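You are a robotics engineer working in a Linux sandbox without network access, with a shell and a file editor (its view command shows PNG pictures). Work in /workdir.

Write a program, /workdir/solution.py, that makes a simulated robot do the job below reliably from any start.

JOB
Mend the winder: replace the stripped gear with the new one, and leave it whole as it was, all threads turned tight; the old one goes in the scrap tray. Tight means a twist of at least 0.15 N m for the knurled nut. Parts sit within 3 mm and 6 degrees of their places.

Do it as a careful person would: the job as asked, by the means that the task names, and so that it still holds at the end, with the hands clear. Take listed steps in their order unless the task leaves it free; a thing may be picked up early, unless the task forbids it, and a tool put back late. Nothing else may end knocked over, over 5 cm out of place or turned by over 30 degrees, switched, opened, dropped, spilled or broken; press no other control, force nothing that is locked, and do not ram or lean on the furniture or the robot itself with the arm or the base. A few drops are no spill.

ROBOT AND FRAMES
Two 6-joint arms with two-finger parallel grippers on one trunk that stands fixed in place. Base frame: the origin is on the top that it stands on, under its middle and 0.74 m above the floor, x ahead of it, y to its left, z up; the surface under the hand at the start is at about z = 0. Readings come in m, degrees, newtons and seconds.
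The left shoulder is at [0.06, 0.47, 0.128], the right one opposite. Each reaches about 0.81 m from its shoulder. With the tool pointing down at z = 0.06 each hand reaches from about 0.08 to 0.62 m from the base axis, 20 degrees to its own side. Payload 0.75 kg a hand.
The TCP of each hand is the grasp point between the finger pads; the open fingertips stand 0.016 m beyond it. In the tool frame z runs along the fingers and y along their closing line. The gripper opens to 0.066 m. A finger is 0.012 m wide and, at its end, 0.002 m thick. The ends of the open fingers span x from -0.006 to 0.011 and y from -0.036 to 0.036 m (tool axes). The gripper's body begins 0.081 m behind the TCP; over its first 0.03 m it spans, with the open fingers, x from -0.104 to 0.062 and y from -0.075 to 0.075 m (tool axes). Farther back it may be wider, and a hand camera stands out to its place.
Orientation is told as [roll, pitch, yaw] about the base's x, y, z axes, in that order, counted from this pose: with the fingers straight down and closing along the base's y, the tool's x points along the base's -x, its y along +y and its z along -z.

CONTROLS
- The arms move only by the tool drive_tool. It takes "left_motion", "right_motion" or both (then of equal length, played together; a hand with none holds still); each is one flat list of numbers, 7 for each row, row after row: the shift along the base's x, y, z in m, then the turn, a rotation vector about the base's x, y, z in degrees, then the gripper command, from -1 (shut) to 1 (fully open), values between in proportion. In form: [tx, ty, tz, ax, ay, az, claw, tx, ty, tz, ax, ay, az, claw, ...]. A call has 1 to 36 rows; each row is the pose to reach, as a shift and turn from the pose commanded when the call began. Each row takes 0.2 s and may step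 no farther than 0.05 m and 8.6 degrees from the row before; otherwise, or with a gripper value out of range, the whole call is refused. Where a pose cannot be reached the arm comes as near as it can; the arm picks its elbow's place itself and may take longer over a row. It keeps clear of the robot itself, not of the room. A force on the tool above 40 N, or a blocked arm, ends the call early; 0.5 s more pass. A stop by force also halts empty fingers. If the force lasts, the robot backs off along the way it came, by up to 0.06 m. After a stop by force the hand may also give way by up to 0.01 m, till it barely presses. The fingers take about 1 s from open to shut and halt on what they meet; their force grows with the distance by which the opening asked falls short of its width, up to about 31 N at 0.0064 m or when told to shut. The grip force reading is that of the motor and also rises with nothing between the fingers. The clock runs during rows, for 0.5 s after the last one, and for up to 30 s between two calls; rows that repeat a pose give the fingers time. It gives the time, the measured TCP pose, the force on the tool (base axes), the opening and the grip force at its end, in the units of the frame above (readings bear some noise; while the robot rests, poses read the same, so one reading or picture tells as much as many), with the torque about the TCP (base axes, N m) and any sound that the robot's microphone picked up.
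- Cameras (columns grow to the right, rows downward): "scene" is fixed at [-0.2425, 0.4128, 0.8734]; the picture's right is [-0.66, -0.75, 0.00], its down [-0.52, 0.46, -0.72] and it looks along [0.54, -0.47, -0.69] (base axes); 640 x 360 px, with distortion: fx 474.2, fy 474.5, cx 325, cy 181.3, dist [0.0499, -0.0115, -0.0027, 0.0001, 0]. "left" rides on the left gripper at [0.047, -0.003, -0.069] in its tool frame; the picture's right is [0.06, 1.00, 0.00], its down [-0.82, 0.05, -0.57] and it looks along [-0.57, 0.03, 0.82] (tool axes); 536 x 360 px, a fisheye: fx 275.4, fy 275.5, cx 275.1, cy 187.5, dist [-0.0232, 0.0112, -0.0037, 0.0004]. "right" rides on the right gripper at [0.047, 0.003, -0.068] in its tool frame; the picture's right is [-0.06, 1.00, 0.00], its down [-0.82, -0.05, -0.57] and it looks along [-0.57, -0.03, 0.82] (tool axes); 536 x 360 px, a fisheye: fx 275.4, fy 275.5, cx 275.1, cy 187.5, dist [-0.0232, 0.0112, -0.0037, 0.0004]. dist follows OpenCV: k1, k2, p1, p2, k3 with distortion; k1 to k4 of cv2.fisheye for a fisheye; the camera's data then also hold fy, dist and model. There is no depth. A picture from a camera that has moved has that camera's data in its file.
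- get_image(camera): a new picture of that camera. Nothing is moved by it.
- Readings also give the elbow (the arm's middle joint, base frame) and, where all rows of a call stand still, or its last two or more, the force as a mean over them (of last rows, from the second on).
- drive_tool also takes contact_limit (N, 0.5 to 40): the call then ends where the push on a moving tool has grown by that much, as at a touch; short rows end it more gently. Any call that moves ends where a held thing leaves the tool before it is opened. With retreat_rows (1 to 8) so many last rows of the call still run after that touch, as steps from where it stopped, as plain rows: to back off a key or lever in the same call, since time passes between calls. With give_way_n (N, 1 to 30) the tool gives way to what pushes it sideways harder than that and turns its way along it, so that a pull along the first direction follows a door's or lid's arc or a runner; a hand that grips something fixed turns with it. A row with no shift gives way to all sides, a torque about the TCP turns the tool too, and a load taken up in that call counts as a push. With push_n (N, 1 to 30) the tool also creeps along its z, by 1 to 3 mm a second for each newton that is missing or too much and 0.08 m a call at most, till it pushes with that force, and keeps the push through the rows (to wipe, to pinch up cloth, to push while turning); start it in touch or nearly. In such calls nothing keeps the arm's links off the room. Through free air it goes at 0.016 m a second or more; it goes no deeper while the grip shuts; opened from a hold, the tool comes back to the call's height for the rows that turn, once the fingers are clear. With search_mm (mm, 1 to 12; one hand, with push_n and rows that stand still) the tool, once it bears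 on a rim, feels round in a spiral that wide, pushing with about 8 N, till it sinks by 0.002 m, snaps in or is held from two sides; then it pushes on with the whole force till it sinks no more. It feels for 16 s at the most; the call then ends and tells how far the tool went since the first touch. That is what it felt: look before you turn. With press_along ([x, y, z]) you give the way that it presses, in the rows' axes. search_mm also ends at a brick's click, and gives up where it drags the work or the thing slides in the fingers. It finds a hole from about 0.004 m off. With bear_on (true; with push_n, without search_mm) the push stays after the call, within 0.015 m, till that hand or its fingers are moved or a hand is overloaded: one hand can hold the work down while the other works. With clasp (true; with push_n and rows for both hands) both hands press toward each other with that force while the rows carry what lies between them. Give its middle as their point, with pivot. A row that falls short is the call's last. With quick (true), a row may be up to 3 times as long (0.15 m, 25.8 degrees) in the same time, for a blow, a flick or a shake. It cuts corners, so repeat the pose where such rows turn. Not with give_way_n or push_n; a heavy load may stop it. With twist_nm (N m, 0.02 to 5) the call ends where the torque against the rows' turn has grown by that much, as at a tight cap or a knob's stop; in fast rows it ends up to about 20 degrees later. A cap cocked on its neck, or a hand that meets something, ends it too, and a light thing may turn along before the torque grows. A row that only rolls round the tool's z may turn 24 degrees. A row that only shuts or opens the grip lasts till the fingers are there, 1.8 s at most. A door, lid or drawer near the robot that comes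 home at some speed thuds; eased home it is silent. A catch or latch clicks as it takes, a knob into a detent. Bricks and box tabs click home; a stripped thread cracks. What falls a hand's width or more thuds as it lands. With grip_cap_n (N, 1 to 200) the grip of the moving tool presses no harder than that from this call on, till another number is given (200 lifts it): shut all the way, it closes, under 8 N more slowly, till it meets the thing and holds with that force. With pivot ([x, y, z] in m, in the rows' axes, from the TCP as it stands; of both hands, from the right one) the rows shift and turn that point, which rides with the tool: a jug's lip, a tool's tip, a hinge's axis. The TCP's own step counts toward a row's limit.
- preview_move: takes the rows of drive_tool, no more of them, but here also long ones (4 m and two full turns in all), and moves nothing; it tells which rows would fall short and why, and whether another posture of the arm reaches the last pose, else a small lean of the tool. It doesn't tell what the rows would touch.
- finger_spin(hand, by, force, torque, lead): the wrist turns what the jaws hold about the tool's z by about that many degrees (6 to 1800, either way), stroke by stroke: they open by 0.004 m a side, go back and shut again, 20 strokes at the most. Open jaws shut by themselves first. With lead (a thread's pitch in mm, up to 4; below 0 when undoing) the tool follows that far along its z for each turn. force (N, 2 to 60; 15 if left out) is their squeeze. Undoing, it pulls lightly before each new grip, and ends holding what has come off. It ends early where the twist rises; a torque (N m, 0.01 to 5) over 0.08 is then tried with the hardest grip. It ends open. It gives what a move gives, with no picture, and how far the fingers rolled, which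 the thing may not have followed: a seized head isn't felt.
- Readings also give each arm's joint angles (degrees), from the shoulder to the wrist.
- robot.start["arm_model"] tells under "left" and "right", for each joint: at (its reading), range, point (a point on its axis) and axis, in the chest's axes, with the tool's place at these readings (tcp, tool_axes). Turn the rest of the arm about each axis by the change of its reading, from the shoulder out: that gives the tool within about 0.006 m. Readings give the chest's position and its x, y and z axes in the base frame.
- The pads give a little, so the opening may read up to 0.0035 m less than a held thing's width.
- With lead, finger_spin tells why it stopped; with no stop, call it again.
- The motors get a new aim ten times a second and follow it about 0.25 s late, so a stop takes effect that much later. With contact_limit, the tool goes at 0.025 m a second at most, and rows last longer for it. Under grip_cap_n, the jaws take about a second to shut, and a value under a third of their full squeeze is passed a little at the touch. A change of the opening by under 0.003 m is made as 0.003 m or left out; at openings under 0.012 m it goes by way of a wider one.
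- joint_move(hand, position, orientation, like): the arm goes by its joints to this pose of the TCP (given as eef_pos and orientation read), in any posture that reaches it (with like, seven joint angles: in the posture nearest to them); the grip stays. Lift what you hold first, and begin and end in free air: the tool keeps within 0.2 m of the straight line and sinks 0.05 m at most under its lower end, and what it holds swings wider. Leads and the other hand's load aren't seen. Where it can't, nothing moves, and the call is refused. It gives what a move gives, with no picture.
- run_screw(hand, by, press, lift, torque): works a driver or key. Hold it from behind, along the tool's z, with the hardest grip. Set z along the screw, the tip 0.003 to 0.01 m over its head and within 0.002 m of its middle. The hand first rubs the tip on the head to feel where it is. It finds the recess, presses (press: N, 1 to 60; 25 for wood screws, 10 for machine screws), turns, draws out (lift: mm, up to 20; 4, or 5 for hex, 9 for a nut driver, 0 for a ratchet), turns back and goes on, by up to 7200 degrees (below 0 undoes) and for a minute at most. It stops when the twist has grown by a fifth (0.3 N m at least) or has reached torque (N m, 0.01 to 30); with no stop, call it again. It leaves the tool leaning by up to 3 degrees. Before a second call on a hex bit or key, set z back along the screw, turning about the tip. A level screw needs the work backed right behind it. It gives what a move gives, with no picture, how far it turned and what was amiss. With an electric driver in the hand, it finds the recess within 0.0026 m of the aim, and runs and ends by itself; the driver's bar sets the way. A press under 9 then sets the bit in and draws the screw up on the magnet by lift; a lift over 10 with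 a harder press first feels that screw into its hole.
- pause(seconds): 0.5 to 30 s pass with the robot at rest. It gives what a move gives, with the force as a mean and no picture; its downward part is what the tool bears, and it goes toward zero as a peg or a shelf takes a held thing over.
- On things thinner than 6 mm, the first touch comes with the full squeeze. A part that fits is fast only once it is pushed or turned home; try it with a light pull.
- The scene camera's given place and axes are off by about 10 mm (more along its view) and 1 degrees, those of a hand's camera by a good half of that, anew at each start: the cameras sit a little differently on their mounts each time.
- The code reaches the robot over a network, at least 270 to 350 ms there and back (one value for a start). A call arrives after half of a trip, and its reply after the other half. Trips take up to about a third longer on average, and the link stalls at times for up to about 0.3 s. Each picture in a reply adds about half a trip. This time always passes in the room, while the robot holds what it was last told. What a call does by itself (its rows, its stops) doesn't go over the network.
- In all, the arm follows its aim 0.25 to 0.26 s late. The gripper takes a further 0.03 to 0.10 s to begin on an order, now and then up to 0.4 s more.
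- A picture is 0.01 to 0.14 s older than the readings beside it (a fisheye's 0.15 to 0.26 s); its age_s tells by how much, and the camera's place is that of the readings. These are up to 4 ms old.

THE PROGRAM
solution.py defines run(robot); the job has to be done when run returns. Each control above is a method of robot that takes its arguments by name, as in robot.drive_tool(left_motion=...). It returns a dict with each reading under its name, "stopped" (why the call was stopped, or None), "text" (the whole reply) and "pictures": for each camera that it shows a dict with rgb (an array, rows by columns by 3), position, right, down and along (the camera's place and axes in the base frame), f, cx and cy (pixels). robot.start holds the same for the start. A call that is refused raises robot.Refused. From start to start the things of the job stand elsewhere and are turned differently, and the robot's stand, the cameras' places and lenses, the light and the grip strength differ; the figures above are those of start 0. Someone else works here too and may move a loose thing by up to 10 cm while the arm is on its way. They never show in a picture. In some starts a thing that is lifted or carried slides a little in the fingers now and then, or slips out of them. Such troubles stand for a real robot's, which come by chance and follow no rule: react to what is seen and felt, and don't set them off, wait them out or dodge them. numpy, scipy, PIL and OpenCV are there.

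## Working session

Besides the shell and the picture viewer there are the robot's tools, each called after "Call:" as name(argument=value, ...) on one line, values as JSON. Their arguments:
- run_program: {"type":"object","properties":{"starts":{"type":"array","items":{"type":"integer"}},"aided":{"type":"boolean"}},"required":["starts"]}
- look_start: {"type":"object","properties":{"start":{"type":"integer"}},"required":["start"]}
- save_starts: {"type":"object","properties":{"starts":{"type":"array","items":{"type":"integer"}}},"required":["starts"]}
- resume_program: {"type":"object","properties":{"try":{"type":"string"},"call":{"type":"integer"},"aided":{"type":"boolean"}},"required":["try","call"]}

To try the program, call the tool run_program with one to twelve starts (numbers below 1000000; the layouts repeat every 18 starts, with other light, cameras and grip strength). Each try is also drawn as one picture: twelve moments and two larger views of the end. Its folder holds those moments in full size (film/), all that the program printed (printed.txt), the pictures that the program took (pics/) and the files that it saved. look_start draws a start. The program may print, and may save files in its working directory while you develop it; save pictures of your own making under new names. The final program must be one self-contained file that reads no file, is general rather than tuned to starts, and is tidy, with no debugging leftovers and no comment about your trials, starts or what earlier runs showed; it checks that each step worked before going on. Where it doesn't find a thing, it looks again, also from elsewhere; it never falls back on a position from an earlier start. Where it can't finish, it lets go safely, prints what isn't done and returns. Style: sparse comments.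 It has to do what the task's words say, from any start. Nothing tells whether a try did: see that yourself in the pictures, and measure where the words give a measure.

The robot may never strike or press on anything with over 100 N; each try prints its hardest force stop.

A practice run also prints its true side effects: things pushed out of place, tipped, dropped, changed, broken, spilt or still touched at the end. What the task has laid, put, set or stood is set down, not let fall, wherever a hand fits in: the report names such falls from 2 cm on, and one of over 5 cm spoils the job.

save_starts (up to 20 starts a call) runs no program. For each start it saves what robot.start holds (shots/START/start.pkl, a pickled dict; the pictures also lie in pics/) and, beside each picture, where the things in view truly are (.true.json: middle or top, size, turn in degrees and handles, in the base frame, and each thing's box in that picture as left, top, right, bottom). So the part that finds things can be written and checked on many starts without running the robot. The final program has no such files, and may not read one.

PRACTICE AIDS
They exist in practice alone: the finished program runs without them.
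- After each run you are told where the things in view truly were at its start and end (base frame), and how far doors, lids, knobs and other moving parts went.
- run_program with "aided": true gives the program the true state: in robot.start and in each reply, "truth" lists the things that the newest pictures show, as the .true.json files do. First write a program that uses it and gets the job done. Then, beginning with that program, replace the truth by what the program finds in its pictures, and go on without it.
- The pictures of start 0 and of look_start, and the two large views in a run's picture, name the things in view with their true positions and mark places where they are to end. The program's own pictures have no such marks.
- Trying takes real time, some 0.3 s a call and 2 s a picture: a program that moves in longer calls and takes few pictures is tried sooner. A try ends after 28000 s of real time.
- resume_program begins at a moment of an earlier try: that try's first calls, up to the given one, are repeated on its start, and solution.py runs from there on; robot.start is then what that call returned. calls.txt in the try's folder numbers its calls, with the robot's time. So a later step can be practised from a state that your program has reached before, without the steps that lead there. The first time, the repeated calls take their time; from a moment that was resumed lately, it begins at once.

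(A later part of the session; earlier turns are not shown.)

```bash
cd /workdir; cat src/g_job.py
```

```text
# ---------------------------------------------------------------- the work

LOOKOUTS = [(0.18, 0.12, 0), (0.36, 0.28, 0), (0.20, 0.36, 0), (0.26, 0.20, -130), (0.30, 0.12, -60), (0.40, 0.42, 0)]
FEELERS = np.array([(0, 0), (0, 0), (1, 0), (0, 1), (-1, 0), (0, -1), (1, 1), (-1, -1), (-1, 1), (1, -1)]) * MM
STROKES = 7
TWISTS = 0.24, 0.22, 0.21, 0.20, 0.19


class Job(Planner):
    def use(self, arm):
        for other in self.busy - {arm}:
            self.withdraw(other)
        self.busy.add(arm)

    def withdraw(self, arm):
        self.travel(arm, arm.rest, OPEN)
        self.busy.discard(arm)

    def travel(self, arm, goal, opening=None):
        """Over to a pose, no higher than it takes to clear what lies on the way."""
        part, points = self.held(arm), hand_cloud(max(arm.gap, opening or 0))
        if part:
            points, opening = np.vstack([points, apply(part.T, part.cloud)]), None
        pace = 0.025 if part else 0.035
        way = arm.between(arm.hand, goal, pace)
        levels = self.levels(way, points, self.table.heights(self.clouds(arm), MARGIN if part else MARGIN + 5 * MM))
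        climb, descend = levels[[0, -1]] > np.array([way[0][2, 3], goal[2, 3]]) + 2 * MM
        way = [arm.within_reach(raised(T, z - T[2, 3])) for T, z in zip(way, levels)]
        if descend:
            way.append(arm.within_reach(goal))
        if climb and (opening or 0) > arm.gap + 3 * MM:
            arm.move(way[0])
            climb = False
        arm.move(*way[0 if climb else 1:], pace=1.2 * pace, opening=opening)

    def lower(self, arm, goal, enough, push=8.0, steps=5, step=3 * MM):
        """Down to the goal and on, till the hand is at the height that is enough (True), bears on something or snaps it home."""
        arm.snapped = False
        for k in range(steps):
            target = raised(goal, -step * k)
            arm.glide(target, pace=5 * MM, free=False)
            if arm.hand[2, 3] < enough:
                return True
            if arm.snapped or arm.borne > push and arm.hand[2, 3] > target[2, 3] + 1.5 * MM:
                break
        return False

    def over(self, part, H):
        """The hand's pose, drawn back square to its jaws till the fingertips are well above the part."""
        back = unit(UP - H[:3, 1] * H[2, 1])
        height = self.cloud(part)[:, 2].max() + 18 * MM - apply(H, hand_cloud(0)[:4])[:, 2].min()
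        return shifted(H, back * height / back[2])

    # ------------------------------------------------------------ finding

    def lookout(self, arm, x, y, yaw):
        side = np.sign(arm.shoulder[1])
        return hand_pose((x, side * y, 0.3), side * yaw * DEG)

    def survey(self, arm, things, views):
        """Look over one side of the table: the camera's place, the winder, that side's things and its bare room."""
        self.use(arm)
        things = [self.winder, *things]
        for n, spot in enumerate(LOOKOUTS):
            if n >= views and not things:
                return
            self.travel(arm, self.lookout(arm, *spot), OPEN)
            with suppress(Setback):
                view = self.picture(arm)
                if self.winder not in things:
                    self.look(arm, view)
                for part in list(things):
                    if (part is self.winder or self.winder not in things) and self.search(arm, view, part, 0.3):
                        things.remove(part)
                if self.winder not in things:
                    self.table.note(view, arm.hand @ arm.mount, self.scene())
        if self.winder in things:
            raise Trouble(f"the {arm.side} hand's camera did not find the winder")

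    def seek_from(self, arm, H, part, span):
        self.use(arm)
        self.travel(arm, raised(H, self.levels([H], hand_cloud(OPEN), self.table.heights(self.clouds(arm), MARGIN))[0] - H[2, 3]), OPEN)
        view = self.picture(arm)
        if self.winder not in self.look(arm, view) and part is not self.winder:
            self.search(arm, view, self.winder, 0.12)
        return self.search(arm, view, part, span)

    def view_of(self, arms, part, height, yaw):
        """An arm and its hand's pose for a look down on the place where a part is or was."""
        p = self.cloud(part).mean(0) * LEVEL
        p = unit(p) * max(norm(p), 0.15) + UP * height
        poses = {arm: hand_pose(p, arm.bearing(p) + yaw * DEG) @ flat(0.015) for arm in arms}
        arm = max(arms, key=lambda a: min(a.spare_reach(poses[a]), 0.02) + 0.03 * (a in self.busy))
        return arm, arm.within_reach(poses[arm], 0.02)

    def find(self, part):
        """Seek a lost part from over its last place first, then from all the lookouts; a fallen one again from close by."""
        arms = [arm for arm in self.arms if self.held(arm)] or sorted(self.arms, key=lambda arm: arm not in self.busy)
        views = [(*self.view_of(arms, part, 0.22, yaw), 0.2) for yaw in (0, 110, -110) if part.T is not None]
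        for arm, H, span in views + [(arm, self.lookout(arm, *spot), 0.45) for arm in arms for spot in LOOKOUTS]:
            if self.seek_from(arm, H, part, span):
                height = self.cloud(part)[:, 2].max() + 0.05 + 0.4 * np.ptp(part.cloud[:, 0])
                if not part.fallen or any(self.seek_from(*self.view_of(arms, part, height, yaw), part, 0.03) for yaw in (50, -70)):
                    return
                self.lose(part)
        raise Trouble(f"the {part.name} is nowhere to be seen")

    # ------------------------------------------------------------ picking up

    def descend(self, arm, part, G):
        """Down round a part; gives by how much the fingertips stayed short, on something beside a fallen one."""
        above = arm.within_reach(nudged(G, 0.75 * gap_between(self.over(part, G), G)))
        try:
            arm.move(above, G, pace=0.01, **({"contact_limit": 20} if part.fallen else {}))
        except Setback:
            if not (part.fallen and is_near(arm.hand, G, 10 * MM, 6 * DEG)):
                raise
            return arm.hand[2, 3] - G[2, 3] + 2 * MM
        return 0

    def approach(self, part, goal=None):
        """Bring an open hand round a part, wherever it is now."""
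        for _ in range(5):
            arm, grip, hand, direct = self.choose_grip(part, goal)
            self.use(arm)

            def target():
                return arm.leaning(self.where(part) @ hand)

            planned = target()
            self.failed_grips.append(planned)
            self.travel(arm, self.over(part, planned), grip.opening)
            self.check(arm, part)
            if is_near(target(), planned, 15 * MM, 15 * DEG):
                planned = target()
                short = self.descend(arm, part, planned)
                self.check(arm, part)
                if is_near(target(), planned, 7 * MM, 10 * DEG):
                    arm.align(raised(target(), short), PAD, close=1.5 * MM, free=not part.fallen)
                    return arm, grip, direct
                arm.move(arm.within_reach(self.over(part, arm.hand)), pace=0.02)
        raise Setback(f"the hand did not get round the {part.name}")

    def take(self, part, goal):
        """Pick a part up; gives the arm and whether it holds the part fit for its goal."""
        arm, grip, direct = self.approach(part, goal)
        mounted = part.parent is self.winder
        if mounted and part in self.nuts:
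            self.undo(arm, part)
        else:
            arm.jaws(0)
        if abs(arm.gap - grip.width) > 2 * MM + 0.05 * grip.width:
            self.lose(part)
            raise Setback(f"the fingers missed the {part.name}")
        self.failed_grips.clear()
        if mounted and part is self.old:
            self.new.home = flat(*part.home[:3, 3], yaw_of(part.T))
        self.jolt()
        T = inv(arm.hand) @ self.where(part)
        part.place(arm, shifted(T, [0, -(T @ grip.T)[1, 3], 0]), HELD)
        part.seated, part.fallen = False, grip is part.handle
        self.see(arm, part)
        self.lift(arm, part, mounted)
        return arm, direct

    def lift(self, arm, part, mounted):
        """Raise a gripped part, clear of its shafts if it is on the winder; give it up if it holds fast."""
        start, top = arm.hand, part.mouths[0] if mounted else -np.inf
        for _ in range(4):
            arm.rise(max(top + 8 * MM - self.where(part)[2, 3], 15 * MM), pace=0.008)
            if arm.borne < -7:
                break
            self.check(arm, part, mounted)
            if self.where(part)[2, 3] > top + 3 * MM:
                return
        arm.glide(start, free=False)
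        self.lose(part)
        raise Setback(f"the {part.name} holds fast")

    def shift(self, part, goal, put):
        arm, direct = self.take(part, goal)
        (put if direct else self.park)(arm, part)

    # ------------------------------------------------------------ setting down

    def let_go(self, arm, part):
        arm.jaws(arm.gap + 18 * MM)
        arm.move(arm.within_reach(self.over(part, arm.hand)), pace=0.02)

    def set_down(self, arm, part, spot):
        self.travel(arm, raised(spot @ inv(part.T), MARGIN))
        self.see(arm, part)
        G = spot @ inv(part.T)
        self.lower(arm, raised(G, -1 * MM), G[2, 3] - 15 * MM, 7, 7)
        arm.relax()
        part.place(None, shifted(spot, (self.where(part) - spot)[:3, 3] * LEVEL), LAID)
        self.let_go(arm, part)
        if part.fallen:
            self.lose(part)
        else:
            self.see(arm, part)

    def park(self, arm, part):
        keep = self.cover.parent is self.winder and not self.new.seated
        room = self.choose_spot(self.right, self.cover, self.cover.grip.hand())[1] if keep else None
        if room is not None:
            self.cover_room = [apply(room, self.cover.cloud)]
        spot = self.choose_spot(arm, part, inv(part.T), self.cover_room * keep)[1]
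        if spot is None:
            raise Trouble(f"there is no room to lay the {part.name}")
        self.set_down(arm, part, spot)

    def tray_floor(self):
        return flat(*apply(self.scrap.T, UP * 4 * MM))

    def discard(self, arm, part):
        def spot():
            yaw = self.choose_seat(arm, part, self.tray_floor(), inv(part.T))[1]
            if yaw is None:
                raise Setback("the scrap tray is out of this hand's reach")
            return self.tray_floor() @ flat(yaw=yaw)

        self.travel(arm, raised(spot() @ inv(part.T), 55 * MM))
        self.check(arm, self.scrap)
        self.set_down(arm, part, spot())

    # ------------------------------------------------------------ fitting

    def thread_on(self, arm, part):
        """Thread a held part onto its shafts. Gives the hand's pose for each height of the part over the table."""
        def goal(height):
            return arm.leaning(self.winder.T @ part.home @ flat(*aside, height - part.home[2, 3], yaw) @ inv(part.T), 4 * MM)

        aside = FEELERS[0]
        spread, depth = (2, 5.5 * MM) if part is self.cover else (1.2, 3 * MM)
        for hover in (80 if part.cog else 14, 14, 14, 14):
            yaw = self.choose_seat(arm, part, self.winder.T @ part.home, inv(part.T))[1]
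            if yaw is None:
                raise Setback("the winder is out of this hand's reach")
            self.travel(arm, goal(part.mouths[0] + hover * MM))
            self.check(arm, part, mounted=True)
            if is_near(goal(part.mouths[0] + 14 * MM), arm.hand, 20 * MM, 15 * DEG):
                break
        for mouth in part.mouths:
            for attempt, aside in enumerate(aside + spread * FEELERS):
                if part.cog and mouth == part.mouths[-1] and attempt > 1:
                    yaw += 4 * DEG
                free = mouth in (part.mouths[:-1] if part.cog else part.mouths[:1])
                arm.glide(goal(mouth + 3.5 * MM), part.T[:3, 3], free=free and not attempt)
                for _ in range(3):
                    self.check(arm, part, mounted=True)
                    if arm.align(goal(mouth + 3.5 * MM), part.T[:3, 3], 1 * MM, free) < 2.5 * MM:
                        break
                if self.lower(arm, goal(mouth - depth - 2 * MM), goal(mouth - depth + min(attempt, 5) / 4 * MM)[2, 3]):
                    break
                self.jolt()
            else:
                self.winder.lost = self.blinded(arm)
                raise Setback(f"the {part.name} does not go on")
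        return goal

    def put_on(self, arm, part):
        goal, pressed = self.thread_on(arm, part), part in (self.cone, self.crank)
        seat = part.home[2, 3] + 6 * MM * (part in self.nuts)
        self.lower(arm, goal(seat - 1 * MM), goal(seat - 6 * MM)[2, 3], *((26, 12, 4 * MM) if pressed else (6, 6)))
        self.jolt()
        arm.relax()
        if not arm.snapped:
            self.check(arm, part, mounted=True)
            if self.where(part)[2, 3] > seat + 4 * MM:
                raise Setback(f"the {part.name} does not go home")
        part.place(self.winder, flat(*part.home[:2, 3], seat, yaw_of(inv(self.winder.T) @ self.where(part))), MOUNTED)
        if part in self.nuts:
            return self.tighten(arm, part)
        self.let_go(arm, part)
        if pressed and not arm.snapped:
            self.press_home(arm, part)
        self.check(arm, part)
        off = gap_between(part.T, part.home)
        if off[2] > 3 * MM or tilt_of(part.T) > 4 * DEG or part.period and abs(off[5]) > 5 * DEG:
            raise Setback(f"the {part.name} does not sit right")
        self.seat(part, yaw_of(part.T))

    def press_home(self, arm, part):
        """Press on a part's hub with the fingertips, for when the grip slid before the part snapped in."""
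        self.check(arm, part)
        top = apply(self.where(part), UP * part.cloud[np.hypot(*part.cloud[:, :2].T) < 15 * MM, 2].max())
        G, back = arm.leaning(hand_pose(top + UP * 16 * MM, hand_yaw(arm.hand))), arm.hand
        arm.jaws(0.55 * part.grip.width)
        arm.glide(raised(G, 5 * MM))
        self.lower(arm, G, G[2, 3] - 7 * MM, 30, 14)
        arm.relax()
        arm.move(back, pace=0.02, opening=part.grip.opening)

    # ------------------------------------------------------------ nuts

    def gauge(self, arm, nut):
        """How high a nut on its stud stands over the cover."""
        nut.place(self.winder, raised(nut.home, nut.T[2, 3] - nut.home[2, 3]), slack(0.3, 1.5, 0, 0))
        self.jolt(1 * MM, 0.5 * DEG)
        self.check(arm, nut)
        return nut.T[2, 3] - nut.home[2, 3]

    def set_round(self, arm, nut):
        """Set the open hand round a nut on its stud, clear of the cover; gives the nut's height."""
        height = self.gauge(arm, nut)
        T = self.winder.T @ raised(nut.home, 2 * MM + 0.7 * np.clip(height, 0, 6 * MM))
        G = arm.leaning(T @ nut.grip.hand(hand_yaw(arm.hand) - yaw_of(T)))
        for close in (2.5, 3, 3.5, 4, 4):
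            arm.align(G, PAD, close=1.5 * MM)
            if is_near(arm.hand, G, close * MM, 4 * DEG):
                return height
        raise Setback(f"the hand does not settle round the {nut.name}")

    def undo(self, arm, nut):
        """Unscrew a nut stroke by stroke; the fingers end shut on it."""
        for _ in range(2 * STROKES + 2):
            free = self.set_round(arm, nut) > 4 * MM and nut.strokes_out >= STROKES
            back = [] if free else [(-SWING, nut.grip.opening, 0), *[(SWING, nut.grip.opening, 0)] * 2]
            arm.roll((arm.aim[5], 0, 0), (-SWING, 0, 0), (-SWING, 0, 0), *back)
            nut.strokes_out += 1
            if free:
                return
        raise Trouble(f"the {nut.name} does not come off")

    def tighten(self, arm, nut):
        """Run a nut down by strokes of the wrist, and turn it tight by feel."""
        nut.strokes_out, dip = min(nut.strokes_out, STROKES), 2 * MM
        while True:
            arm.roll((arm.aim[5], nut.grip.opening, 0), *[(-SWING, nut.grip.opening, 0)] * 2)
            self.set_round(arm, nut)
            if nut.strokes_out <= 1:
                break
            turned = arm.roll((arm.aim[5], 0, 0), (arm.aim[5], 0, dip), (SWING, 0, dip), (SWING, 0, 0), twist_nm=0.15)
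            nut.strokes_out = nut.strokes_out - 1 if turned else 1
        tight, nut.spins = arm.spin(TWISTS[min(nut.spins, len(TWISTS) - 1)]), nut.spins + 1
        arm.rise(0.03, free=True)
        arm.jaws(max(arm.gap, nut.grip.opening))
        height = self.gauge(arm, nut)
        if tight and height < 3 * MM:
            self.seat(nut, 0)
        elif tight or height > 5 * MM:
            nut.strokes_out = 0
            raise Setback(f"the {nut.name} does not run down")

    # ------------------------------------------------------------ steps: each makes one attempt, or gives True when it is done

    def look_round(self):
        self.withdraw(self.left)
        self.survey(self.right, [self.scrap], 4)
        self.survey(self.left, [self.spares, self.new], 1)
        for part in (self.scrap, self.new):
            if part.lost:
                self.find(part)
        return True

    def take_off(self, part):
        over_winder = (np.abs(apply(inv(self.winder.T), self.cloud(part))[:, :2]) < self.winder.cloud[:, :2].max(0)).all(1)
        return not over_winder.any() or self.shift(part, None, self.park)

    def scrap_old(self):
        in_tray = (np.abs(apply(inv(self.scrap.T), self.cloud(self.old).mean(0))[:2]) < [0.055, 0.045]).all()
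        if in_tray and (not self.old.fallen or tilt_of(self.old.T) > TOPPLED):
            self.old.fallen = False
            return True
        return self.shift(self.old, self.tray_floor(), self.discard)

    def refit(self, part):
        if part.seated:
            return True
        if part in self.nuts and part.parent is self.winder and part.strokes_out:
            return self.tighten(self.approach(part)[0], part)
        return self.shift(part, self.winder.T @ part.home, self.put_on)

    def clear_hands(self):
        for arm in list(self.busy):
            self.withdraw(arm)
        return True

    def steps(self):
        off = [self.cone, self.crank, self.cone_nut, self.crank_nut, self.cover]
        return [("look over the table", self.look_round),
                *[(f"take off the {part.name}", partial(self.take_off, part)) for part in off],
                ("lay the old gear in the scrap tray", self.scrap_old),
                *[(f"fit the {part.name}", partial(self.refit, part)) for part in [self.new, *off[::-1]]],
                ("clear the hands", self.clear_hands)]

    def free_hands(self):
        """After a setback: back off, and lay aside what is still held."""
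        self.jolt(5 * MM, 2 * DEG)
        for arm in list(self.busy):
            part = self.held(arm)
            arm.relax()
            if part and arm.gap < 5 * MM:
                self.lose(part)
            if not self.held(arm):
                arm.jaws(arm.gap + 18 * MM * (arm.opening == 0))
            arm.rise(25 * MM, pace=0.01)
            if self.held(arm):
                if self.winder.lost and not self.blinded(arm):
                    self.find(self.winder)
                self.see(arm, part)
                self.park(arm, part)
        for part in self.parts:
            part.lost |= part.fallen

    def carry_out(self, step):
        upset = False
        for _ in range(12):
            try:
                if upset:
                    self.free_hands()
                upset = False
                for part in self.parts:
                    if part.lost and part.T is not None:
                        self.find(part)
                if step():
                    return
            except Setback as why:
                print(f"Setback: {why}.")
                upset = True
        raise Trouble("the step kept going wrong")

    def give_up(self):
        with suppress(Trouble):
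            self.free_hands()
        for arm in list(self.busy):
            with suppress(Trouble):
                part = self.held(arm)
                if part:
                    self.lower(arm, arm.hand, 0, steps=40, step=5 * MM)
                    arm.relax()
                    self.lose(part)
                    self.let_go(arm, part)
                self.withdraw(arm)
```

```bash
cd /workdir; cat src/d_arm.py src/h_run.py src/f_plan.py
```

```text
# ---------------------------------------------------------------- arms

JOINTS = [0, 1, 3, 4, 5, 6]
LOWEST, HIGHEST = np.array([[-170, -100, 15, -100, 20, -168], [170, 68, 175, 100, 120, 168]]) * DEG
OPEN = 0.066


def read_pose(reply, side):
    R = Rotation.from_euler("xyz", reply[side + "_orientation"], degrees=True).as_matrix()
    return pose(reply[side + "_eef_pos"], R @ TOOL_DOWN)


def hand_cloud(opening):
    """Points on the fingers (their tips first), the camera and the gripper's body, in the tool frame."""
    y = min(opening, OPEN) / MM / 2
    levels = (((-6, 8), 1, 16), ((-7, 12), 6, -3), ((-10, 17), 12, -22), ((-12, 22), 26, -34), ((-13, 25), 40, -45))
    points = [(x, side * (y + out), z) for xs, out, z in levels for x in xs for side in (-1, 1)]
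    points += [(x, y, -55) for x in (30, 65) for y in (-18, 18)]
    points += [(x, y, -81) for x in range(-100, 61, 32) for y in (-60, -20, 20, 60)]
    points += [(x, y, z) for x in (-60, 60) for y in (-50, 50) for z in (-130, -200)]
    return np.array(points) * MM


class Arm:
    """One arm. Its joints read q and truly stand at q + bias; they are told aim, and sag and stick short of it."""

    def __init__(self, robot, side):
        self.robot, self.side = robot, side
        start = robot.start
        model, chest = start["arm_model"][side], np.array(start["chest position"])
        self.signs = np.r_[np.ones(5), np.sign(np.dot(model["axis"][6], model["tool_axes"][2]))]
        self.zero = np.array(model["at"])[JOINTS] * DEG * self.signs
        self.points = np.array(model["point"])[JOINTS] + chest
        self.axes = unit(np.array(model["axis"])[JOINTS]) * self.signs[:, None]
        u, _, vt = np.linalg.svd(np.array(model["tool_axes"]).T)
        self.tool = pose(model["tcp"] + chest, u @ vt)
        self.shoulder = self.points[1]
        self.length = norm(self.points[2] - self.points[1]) + norm(self.points[4] - self.points[2])
        self.wrist = norm(self.tool[:3, 3] - self.points[4])
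        self.bias, self.snapped = np.zeros(6), False
        self.take(start)
        self.reckon()
        self.mount = inv(read_pose(start, side)) @ View(start["pictures"][side]).told
        self.seen_at, self.opening, self.white = self.q, self.gap, None
        self.rest = hand_pose((0.3, 0.95 * self.shoulder[1], 0.28), 0)

    # ------------------------------------------------------------ geometry

    def chain(self, q):
        T, points, axes = np.eye(4), [], []
        for p, a, angle in zip(self.points, self.axes, q - self.zero):
            points.append(apply(T, p))
            axes.append(T[:3, :3] @ a)
            R = turn(a * angle)
            T = T @ pose(p - R @ p, R)
        return T @ self.tool, np.array(points), np.array(axes)

    def forward(self, q):
        return self.chain(q)[0]

    def jacobian(self, q):
        T, points, axes = self.chain(q)
        return T, np.vstack([np.cross(axes, T[:3, 3] - points).T, axes.T])

    def solve(self, goal, q):
        for _ in range(25):
            T, J = self.jacobian(q)
            step = np.linalg.solve(J.T @ J + 2e-5 * np.eye(6), J.T @ gap_between(goal, T))
            q = q + step * min(1, 0.3 / max(norm(step), 1e-9))
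            if norm(step) < 1e-4:
                break
        return q

    @property
    def hand(self):
        return self.forward(self.q + self.bias)

    def wrist_at(self, T):
        return T[:3, 3] - self.wrist * T[:3, 2]

    def spare_reach(self, T):
        return self.length - norm(self.wrist_at(T) - self.shoulder)

    def bearing(self, p):
        return np.arctan2(p[..., 1] - self.shoulder[1], p[..., 0] - self.shoulder[0])

    def roll_at(self, T):
        return wrap(self.bearing(T[:3, 3]) - hand_yaw(T))

    def can_reach(self, T):
        if self.spare_reach(T) < 3 * MM:
            return False
        q = self.solve(T, np.array([self.bearing(self.wrist_at(T)), 0.3, 1.5, 0, 1.3, self.roll_at(T)]))
        return is_near(self.forward(q), T, MM, DEG) and (q > LOWEST).all() and (q < HIGHEST).all()

    def within_reach(self, T, margin=4 * MM):
        out = self.wrist_at(T) - self.shoulder
        most = np.sqrt((self.length - margin) ** 2 - out[2] ** 2)
        return shifted(T, out * LEVEL * min(0, most / norm(out[:2]) - 1))

    def leaning(self, T, margin=7 * MM):
        """The pose, with the fingers tipped outward by up to 4 degrees if it takes that to reach it."""
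        hinge = flat(*apply(T, PAD), self.bearing(T[:3, 3]))
        lean = np.clip((margin - self.spare_reach(T)) / (0.9 * self.wrist), 0, 4 * DEG)
        return hinge @ pitched(-lean) @ inv(hinge) @ T

    def between(self, start, goal, pace):
        """Even steps from pose to pose, turning the way that keeps the wrist's roll in its range."""
        sweep = wrap(self.bearing(goal[:3, 3]) - self.bearing(start[:3, 3])) - self.roll_at(goal) + self.roll_at(start)
        shift, yaw, lean = goal[:3, 3] - start[:3, 3], hand_yaw(start), lean_of(start)
        tip = lean_of(goal) - lean
        n = int(np.ceil(max(norm(shift) / pace, norm(tip + UP * sweep) / (7.2 * DEG), 1e-6)))
        return [nudged(hand_pose(start[:3, 3] + t * shift, yaw + t * sweep), np.r_[ORIGIN, lean + t * tip])
                for t in np.linspace(0, 1, n + 1)]

    def by_wrist(self, goal, point, level=0.0):
        """The goal, tipped a little about a point of the hand so that the stiff big joints need not turn back."""
        pivot, wrist = apply(goal, point), self.wrist_at(self.hand)
        stem = self.wrist_at(goal) - pivot
        if norm((wrist - pivot - stem) * LEVEL) > 3.5 * MM or norm(lean_of(goal)) > 10 * DEG:
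            return goal
        new = (wrist - pivot) * LEVEL
        new[2] = np.sqrt(stem @ stem - new @ new)
        R = turn(np.cross(unit(stem), unit(new)))
        rise = wrist[2] - pivot[2] - new[2]
        return pose(pivot + R @ (goal[:3, 3] - pivot) + UP * rise * (abs(rise) < level), R @ goal[:3, :3])

    # ------------------------------------------------------------ soft joints

    def give(self, q):
        """How far each joint sags under the arm's weight, and how far it trails its command while it moves."""
        T, points, axes = self.chain(q)
        levers, hand = np.cross(axes, UP), T[:3, 3] - points[4]
        upper, fore = (points[2] - points[1]) @ levers[1], (points[4] - points[2]) @ levers[1]
        load = fore + 0.74 * upper + 0.13 * hand @ levers[1]
        sag = [0, 0.45 - 3.47 * load, -0.18 - 1.46 * (fore + 0.64 * hand @ levers[1]), *(-2.4 * levers[3:5] @ hand), 0]
        return np.array(sag) * DEG, np.array([0.2, 2.05 * load - 0.12, 0.44, 0.08, 0.05, 0.35]) * DEG

    def take(self, reply):
        """Note a reply's readings; the pose is read more finely than the joints, so it refines them."""
        side, self.stopped = self.side, reply.get("stopped")
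        if "out of reach" in reply.get("text", ""):
            self.stopped = self.stopped or f"the {side} hand fell short"
        q = np.array(reply[side + "_joint angles"])[JOINTS] * DEG * self.signs
        T, J = self.jacobian(q)
        w = 1 / np.array([0.1 * MM] * 3 + [0.06 * DEG] * 3) ** 2
        error = gap_between(read_pose(reply, side), T)
        self.q = q + np.linalg.solve((J.T * w) @ J + np.eye(6) / (0.08 * DEG) ** 2, (J.T * w) @ error)
        self.gap = reply[side + "_finger_gap"]
        self.borne = reply.get(side + "_mean force", reply[side + "_wrist_force"])[2]
        self.snapped |= "snap" in str(reply.get("heard"))

    def reckon(self):
        """Guess where the command lies after a call that set it by itself."""
        self.aim, self.unsure = self.q + self.give(self.q)[0], np.diag(slack(4, 6, 0.8, 0.8) ** 2)
        self.command = self.forward(self.aim)

    def learn(self, start, path):
        """After a move through free air, what the hand missed its goal by tells where the command really lies."""
        moved = np.abs(np.diff([start, *path[:-1], self.q], axis=0)).sum(0)
        T, J = self.jacobian(self.q)
        self.unsure = self.unsure + (J * (0.003 * moved) ** 2) @ J.T
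        error = gap_between(T, self.forward(path[-1]))
        if (np.abs(error) > 2 * np.sqrt(np.diag(self.unsure)) + slack(8, 10, 3, 4)).any():
            self.unsure = self.unsure + np.diag((error / 2) ** 2)
            raise Setback(f"the {self.side} hand was held up on its way")
        sticking = np.where(moved > np.array([0.3, 0.3, 0.3, -1, -1, 0.3]) * DEG, 0.22 * DEG, 2 * DEG)
        gain = self.unsure @ np.linalg.inv(self.unsure + (J * sticking ** 2) @ J.T + np.diag(slack(0.5, 0.5, 0.1, 0.1) ** 2))
        self.command, self.unsure = nudged(self.command, gain @ error), self.unsure - gain @ self.unsure
        self.aim = self.solve(self.command, self.aim)

    # ------------------------------------------------------------ moves

    def drive(self, rows, **options):
        """rows: shifts and turns from the present command, each with an opening. False if a twist ended it."""
        motion = [round(float(v), 5) for d, gap in rows for v in (*d[:3], *d[3:] / DEG, 2 * min(gap, OPEN) / OPEN - 1)]
        try:
            self.take(self.robot.drive_tool(**{self.side + "_motion": motion}, **options))
        except self.robot.Refused as why:
            self.stopped, options = str(why), {}
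        self.opening, self.command = rows[-1][1], nudged(self.command, rows[-1][0])
        if self.stopped:
            self.reckon()
            if "twist_nm" not in options:
                raise Setback(self.stopped)
        return not self.stopped

    def send(self, aims, opening=None, **options):
        """Drive through joint commands, a row for each or more where one would be too long."""
        opening, poses = self.opening if opening is None else opening, [self.command]
        for aim in aims:
            last = poses[-1]
            d = gap_between(self.forward(aim), last)
            n = int(np.ceil(max(norm(d[:3]) / 0.048, norm(d[3:]) / (8.4 * DEG), 1e-6)))
            poses += [nudged(last, d * k / n) for k in range(1, n + 1)]
        self.aim = aims[-1]
        while len(poses) > 1:
            steps = [gap_between(T, self.command) for T in poses[1:37]]
            n = next((k for k, d in enumerate(steps) if norm(d[3:]) > 170 * DEG), len(steps))
            self.drive([(d, opening) for d in steps[:n]], **options)
            poses = poses[n:]

    def move(self, *goals, pace=0.03, free=True, **options):
        """Along straight lines through the goals, each joint told ahead by its sag and friction; free: it touches nothing."""
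        path, T, start = [self.q], self.hand, self.q
        for goal in goals:
            d = gap_between(goal, T)
            n = int(np.ceil(max(norm(d[:3]) / pace, norm(d[3:]) / (7.5 * DEG), 1e-6)))
            for k in range(1, n + 1):
                path.append(self.solve(self.within_reach(nudged(T, d * k / n), MM), path[-1] + self.bias) - self.bias)
            T = goal
        q, way, aims = start, np.zeros(6), []
        for step in path[1:]:
            sag, friction = self.give(step)
            going = np.abs(step - q) > 0.04 * DEG
            way, q = np.where(going, np.sign(step - q), way), np.where(going, step, q)
            aims.append(q + sag + way * friction)
        self.send(aims + aims[-1:] * 2 + ([q + sag] if free else []), **options)
        if free:
            self.learn(start, path[1:])

    def rise(self, height, pace=0.02, free=False):
        self.move(self.within_reach(self.leaning(raised(self.hand, height), 3 * MM), 2 * MM), pace=pace, free=free)

    def glide(self, goal, point=ORIGIN, pace=0.008, **options):
        self.move(self.by_wrist(goal, point), pace=pace, **options)

    def align(self, goal, point, close=1.2 * MM, free=True):
        """Edge a point of the hand up to a nearby goal unless it is as close as it can be set; gives how far off it was."""
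        miss, twist = apply(goal, point) - apply(self.hand, point), gap_between(goal, self.hand)[3:]
        if norm(miss) > 15 * MM or norm(twist) > 12 * DEG:
            raise Setback("the work has shifted")
        if norm(miss[:2]) > close or abs(miss[2]) > 2 * MM or norm(twist) > 1.8 * DEG:
            self.move(self.by_wrist(goal, point, 1.5 * MM), pace=0.008, free=free)
        return norm(miss * [1, 1, 0.5])

    def jaws(self, opening):
        self.send([self.aim], opening)

    def relax(self):
        self.send([self.q + self.give(self.q)[0]] * 2)

    def roll(self, *steps, **options):
        """Steps about and along the wrist's own axis: each a reading for its roll, an opening and a depth."""
        axis, rows, last = self.command[:3, 2], [], self.aim[5]
        for angle, opening, depth in steps:
            n = max(1, int(np.ceil(abs(angle - last) / (23 * DEG))))
            rows += [(np.r_[axis * depth, axis * (a - self.aim[5])], opening) for a in np.linspace(last, angle, n + 1)[1:]]
            last = angle
        done = self.drive(rows, **options)
        if done:
            self.aim = self.solve(self.command, np.r_[self.aim[:5], last])
        return done

    def spin(self, torque):
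        """Screw down what lies between the fingers; True if the twist reached the torque."""
        try:
            self.take(self.robot.finger_spin(hand=self.side, by=720, force=20, torque=torque, lead=1))
        except self.robot.Refused as why:
            raise Setback(str(why)) from None
        self.reckon()
        self.opening = self.gap
        return "rose to the torque" in str(self.stopped)


def run(robot):
    job = Job(robot)
    steps = job.steps()
    for k, (_, step) in enumerate(steps):
        try:
            job.carry_out(step)
        except Trouble as why:
            job.give_up()
            print(f"Stopped: {why}. Not done: " + "; ".join(name for name, _ in steps[k:]) + ".")
            return
    print("The winder is mended.")


# ---------------------------------------------------------------- choosing grips and places

TURNS = np.arange(-180, 180, 15) * DEG
SWING = 160 * DEG
MARGIN = 15 * MM
TOPPLED = 33 * DEG


def off_trunk(points):
    return np.hypot(*points[:, :2].T).min()


class Planner(World):
    def __init__(self, robot):
        super().__init__(robot)
        self.busy, self.failed_grips, self.cover_room = set(self.arms), [], []

    def levels(self, way, points, heights):
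        """The heights at which a way clears what lies under it, with no dip between."""
        levels = np.array([T[2, 3] for T in way])
        needed = levels + [self.table.depths(apply(T, points), heights).max() + MARGIN for T in way]
        needed = np.maximum(ndimage.maximum_filter1d(needed, 3), levels)
        return np.minimum(np.maximum.accumulate(needed), np.maximum.accumulate(needed[::-1])[::-1])

    def best_stance(self, arm, part, options, opening, rise):
        """Of options (a cost, a hand's pose, a result) the least crowded and stretched one that the arm can take and rise from."""
        heights, points = self.table.heights(self.clouds(part), 10 * MM, 0), hand_cloud(opening)

        def cost(H):
            depths = self.table.depths(apply(H, points), heights)
            return (0.5 * max(0, depths[:4].max()) + 3 * max(0, depths[4:].max() + 8 * MM)
                    + max(0, 25 * MM - arm.spare_reach(raised(H, rise))) + 0.1 * max(0, abs(arm.roll_at(H)) - SWING)
                    + 8 * max(0, 40 * MM - off_trunk(apply(H, points)))
                    + 0.03 * sum(is_near(H, G, 20 * MM, 12 * DEG) for G in self.failed_grips))

        for total, H, result in sorted(((c + cost(H), H, result) for c, H, result in options), key=lambda option: option[0]):
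            if arm.can_reach(arm.leaning(raised(H, rise))):
                return total, result
        return np.inf, None

    def choose_seat(self, arm, part, goal, hand):
        """The cost and the turn with which a part, held so, is best brought to a goal."""
        yaws = [0] if part.period else np.arange(part.cog.teeth) * 2 * np.pi / part.cog.teeth if part.cog else TURNS
        hands = [goal @ flat(yaw=yaw) @ hand for yaw in yaws]
        options = [(0.005 * abs(arm.roll_at(H)), H, yaw) for H, yaw in zip(hands, yaws)]
        return self.best_stance(arm, part, options, part.grip.opening, part.mouths[0] + 4 * MM - goal[2, 3])

    def upright_grips(self, arm, part, lean):
        T = self.where(part)
        liked = arm.bearing(T[:3, 3])
        if part.parent is self.winder:
            liked = liked - SWING if part in self.nuts else yaw_of(self.winder.T) + np.pi
        yaws = [0] if part is self.crank else [0, np.pi] if part.period else liked - yaw_of(T) + TURNS
        # Held a little off its middle, the cover leaves the camera a view of the winder past its edge.
        ahead = np.clip(56 * MM - arm.mount[0, 3], 0, 16 * MM) * (part is self.cover and part.parent is None)
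        hands = [part.grip.hand(yaw, lean) @ flat(ahead) for yaw in yaws]
        return [(0.01 * abs(wrap(hand_yaw(T @ hand) - liked)) + 0.05 * lean, T @ hand, hand) for hand in hands]

    def righting_grips(self, part):
        """Grips with the jaws level and the hand leaning so that it can stand the part up with the least lean after."""
        T, options = self.where(part), []
        for yaw in np.arctan2(T[2, 1], T[2, 0]) + TURNS:
            for lean in np.arange(-180, 180, 5) * DEG if abs((T @ part.handle.hand(yaw))[2, 1]) < 0.12 else ():
                hand = part.handle.hand(yaw, lean)
                if norm(lean_of(T @ hand)) < min(43 * DEG, tilt_of(T) / 2):
                    options.append((0.1 * abs(lean) + 0.1 * abs((T @ hand)[2, 1]), T @ hand, hand))
        return options

    def choose_grip(self, part, goal):
        """The arm, the grip and the hand's pose on a part, and whether the part can go to its goal so."""
        T, choices = self.where(part), []
        upright = tilt_of(T) < TOPPLED or part.handle is None
        grip, rise = part.grip if upright else part.handle, max(part.mouths[0] + 4 * MM - T[2, 3], 0) if part.parent else 20 * MM
        for arm in self.arms:
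            for lean in np.array([0, 8, 16, 23, 30] if upright and part.cog else [0]) * DEG:
                options = self.upright_grips(arm, part, lean) if upright else self.righting_grips(part)
                cost, hand = self.best_stance(arm, part, options, grip.opening, rise)
                if hand is not None:
                    onward = self.choose_seat(arm, part, goal, hand)[0] if upright and goal is not None else np.inf
                    cost += onward if onward < 0.15 else 0.15 + 0.1 * self.choose_spot(arm, part, hand)[0]
                    cost += 0.005 * (arm not in self.busy) + 0.003 * (arm is self.left)
                    choices.append((cost, arm, grip, hand, onward < 0.15))
        if not choices:
            raise Trouble(f"the {part.name} is out of reach")
        return min(choices, key=lambda choice: choice[0])[1:]

    def lyings(self, part, hand):
        """The ways to lay a held part, each with a cost: upright, or as nearly so as the hand's lean allows."""
        lean = lean_of(part.rests[0] @ hand)
        for short in {max(0, norm(lean) - most * DEG) for most in (67, 55, 42, 33)}:
            lying = part.grounded(pose(R=turn(-unit(lean) * short)) @ part.rests[0])
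            for yaw in TURNS[::1 if part.period else 2]:
                yield 0.6 * short, flat(yaw=yaw) @ lying

    def choose_spot(self, arm, part, hand, also_taken=()):
        """The cost of, and a bare place for, laying a part near the winder: by a low way, in easy reach, with room for the hand."""
        clouds = self.clouds(part, arm, *[p for p in (self.cone, self.crank) if p.parent is self.winder])
        heights, crowded = self.table.heights(clouds, MARGIN), self.table.heights(clouds + list(also_taken), 10 * MM)
        room = ndimage.distance_transform_edt(crowded == 0) * self.table.cell
        start, home = self.where(part), self.winder.T @ part.home
        spots = self.table.grid[::3, ::3].reshape(-1, 3)
        spots = spots[room[self.table.cells(spots)] > 0]
        outline = np.vstack([part.cloud, apply(hand, hand_cloud(part.grip.opening + 10 * MM)[:4])])
        cramped = (np.maximum(0.24 - np.linalg.norm(spots, axis=1), 0)
                   + np.maximum(np.linalg.norm(spots - arm.shoulder * LEVEL, axis=1) - 0.42, 0))
        choices = []
        for extra, lying in self.lyings(part, hand):
            H, prints = lying @ hand, np.unique(np.round(apply(lying, outline) * LEVEL, 2), axis=0)
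            clear = room[self.table.cells(spots[:, None] + prints)].min(1)
            out = np.linalg.norm((spots + arm.wrist_at(H) - arm.shoulder)[:, :2], axis=1)
            roll = wrap(arm.bearing(spots + H[:3, 3]) - hand_yaw(H))
            cost = (extra + np.linalg.norm(spots - home[:3, 3], axis=1) + 6 * np.maximum(25 * MM - clear, 0)
                    + 3 * np.maximum(np.abs(out - 0.36) - 0.13, 0) + 0.02 * abs(wrap(hand_yaw(H) - hand_yaw(start @ hand)))
                    + 0.3 * np.maximum(np.abs(roll) - 130 * DEG, 0) + 4 * (extra > 0) * cramped)
            choices += [(cost[k], shifted(lying, spots[k])) for k in np.flatnonzero(clear > 0)]
        best, points = (1.5, None), np.vstack([hand_cloud(part.grip.opening), apply(inv(hand), part.cloud)])
        for cost, T in sorted(choices, key=lambda choice: choice[0]):
            G = T @ hand
            if cost > best[0]:
                break
            crowding = self.table.depths(apply(G, hand_cloud(part.grip.opening + 10 * MM)[4:]), heights).max()
            if crowding < -8 * MM and arm.spare_reach(G) > 25 * MM:
                way = arm.between(start @ hand, G, 0.03)
                climb = self.levels(way, points, heights).max() - way[0][2, 3] - max(0, part.mouths[0] - start[2, 3])
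                gaps = [off_trunk(apply(H, points)) for H in way]
                cost += 3 * max(0, climb - 20 * MM) + 10 * max(0, min(gaps[0], 60 * MM) - min(gaps))
                if cost < best[0] and arm.can_reach(G):
                    best = cost, T
        return best
```

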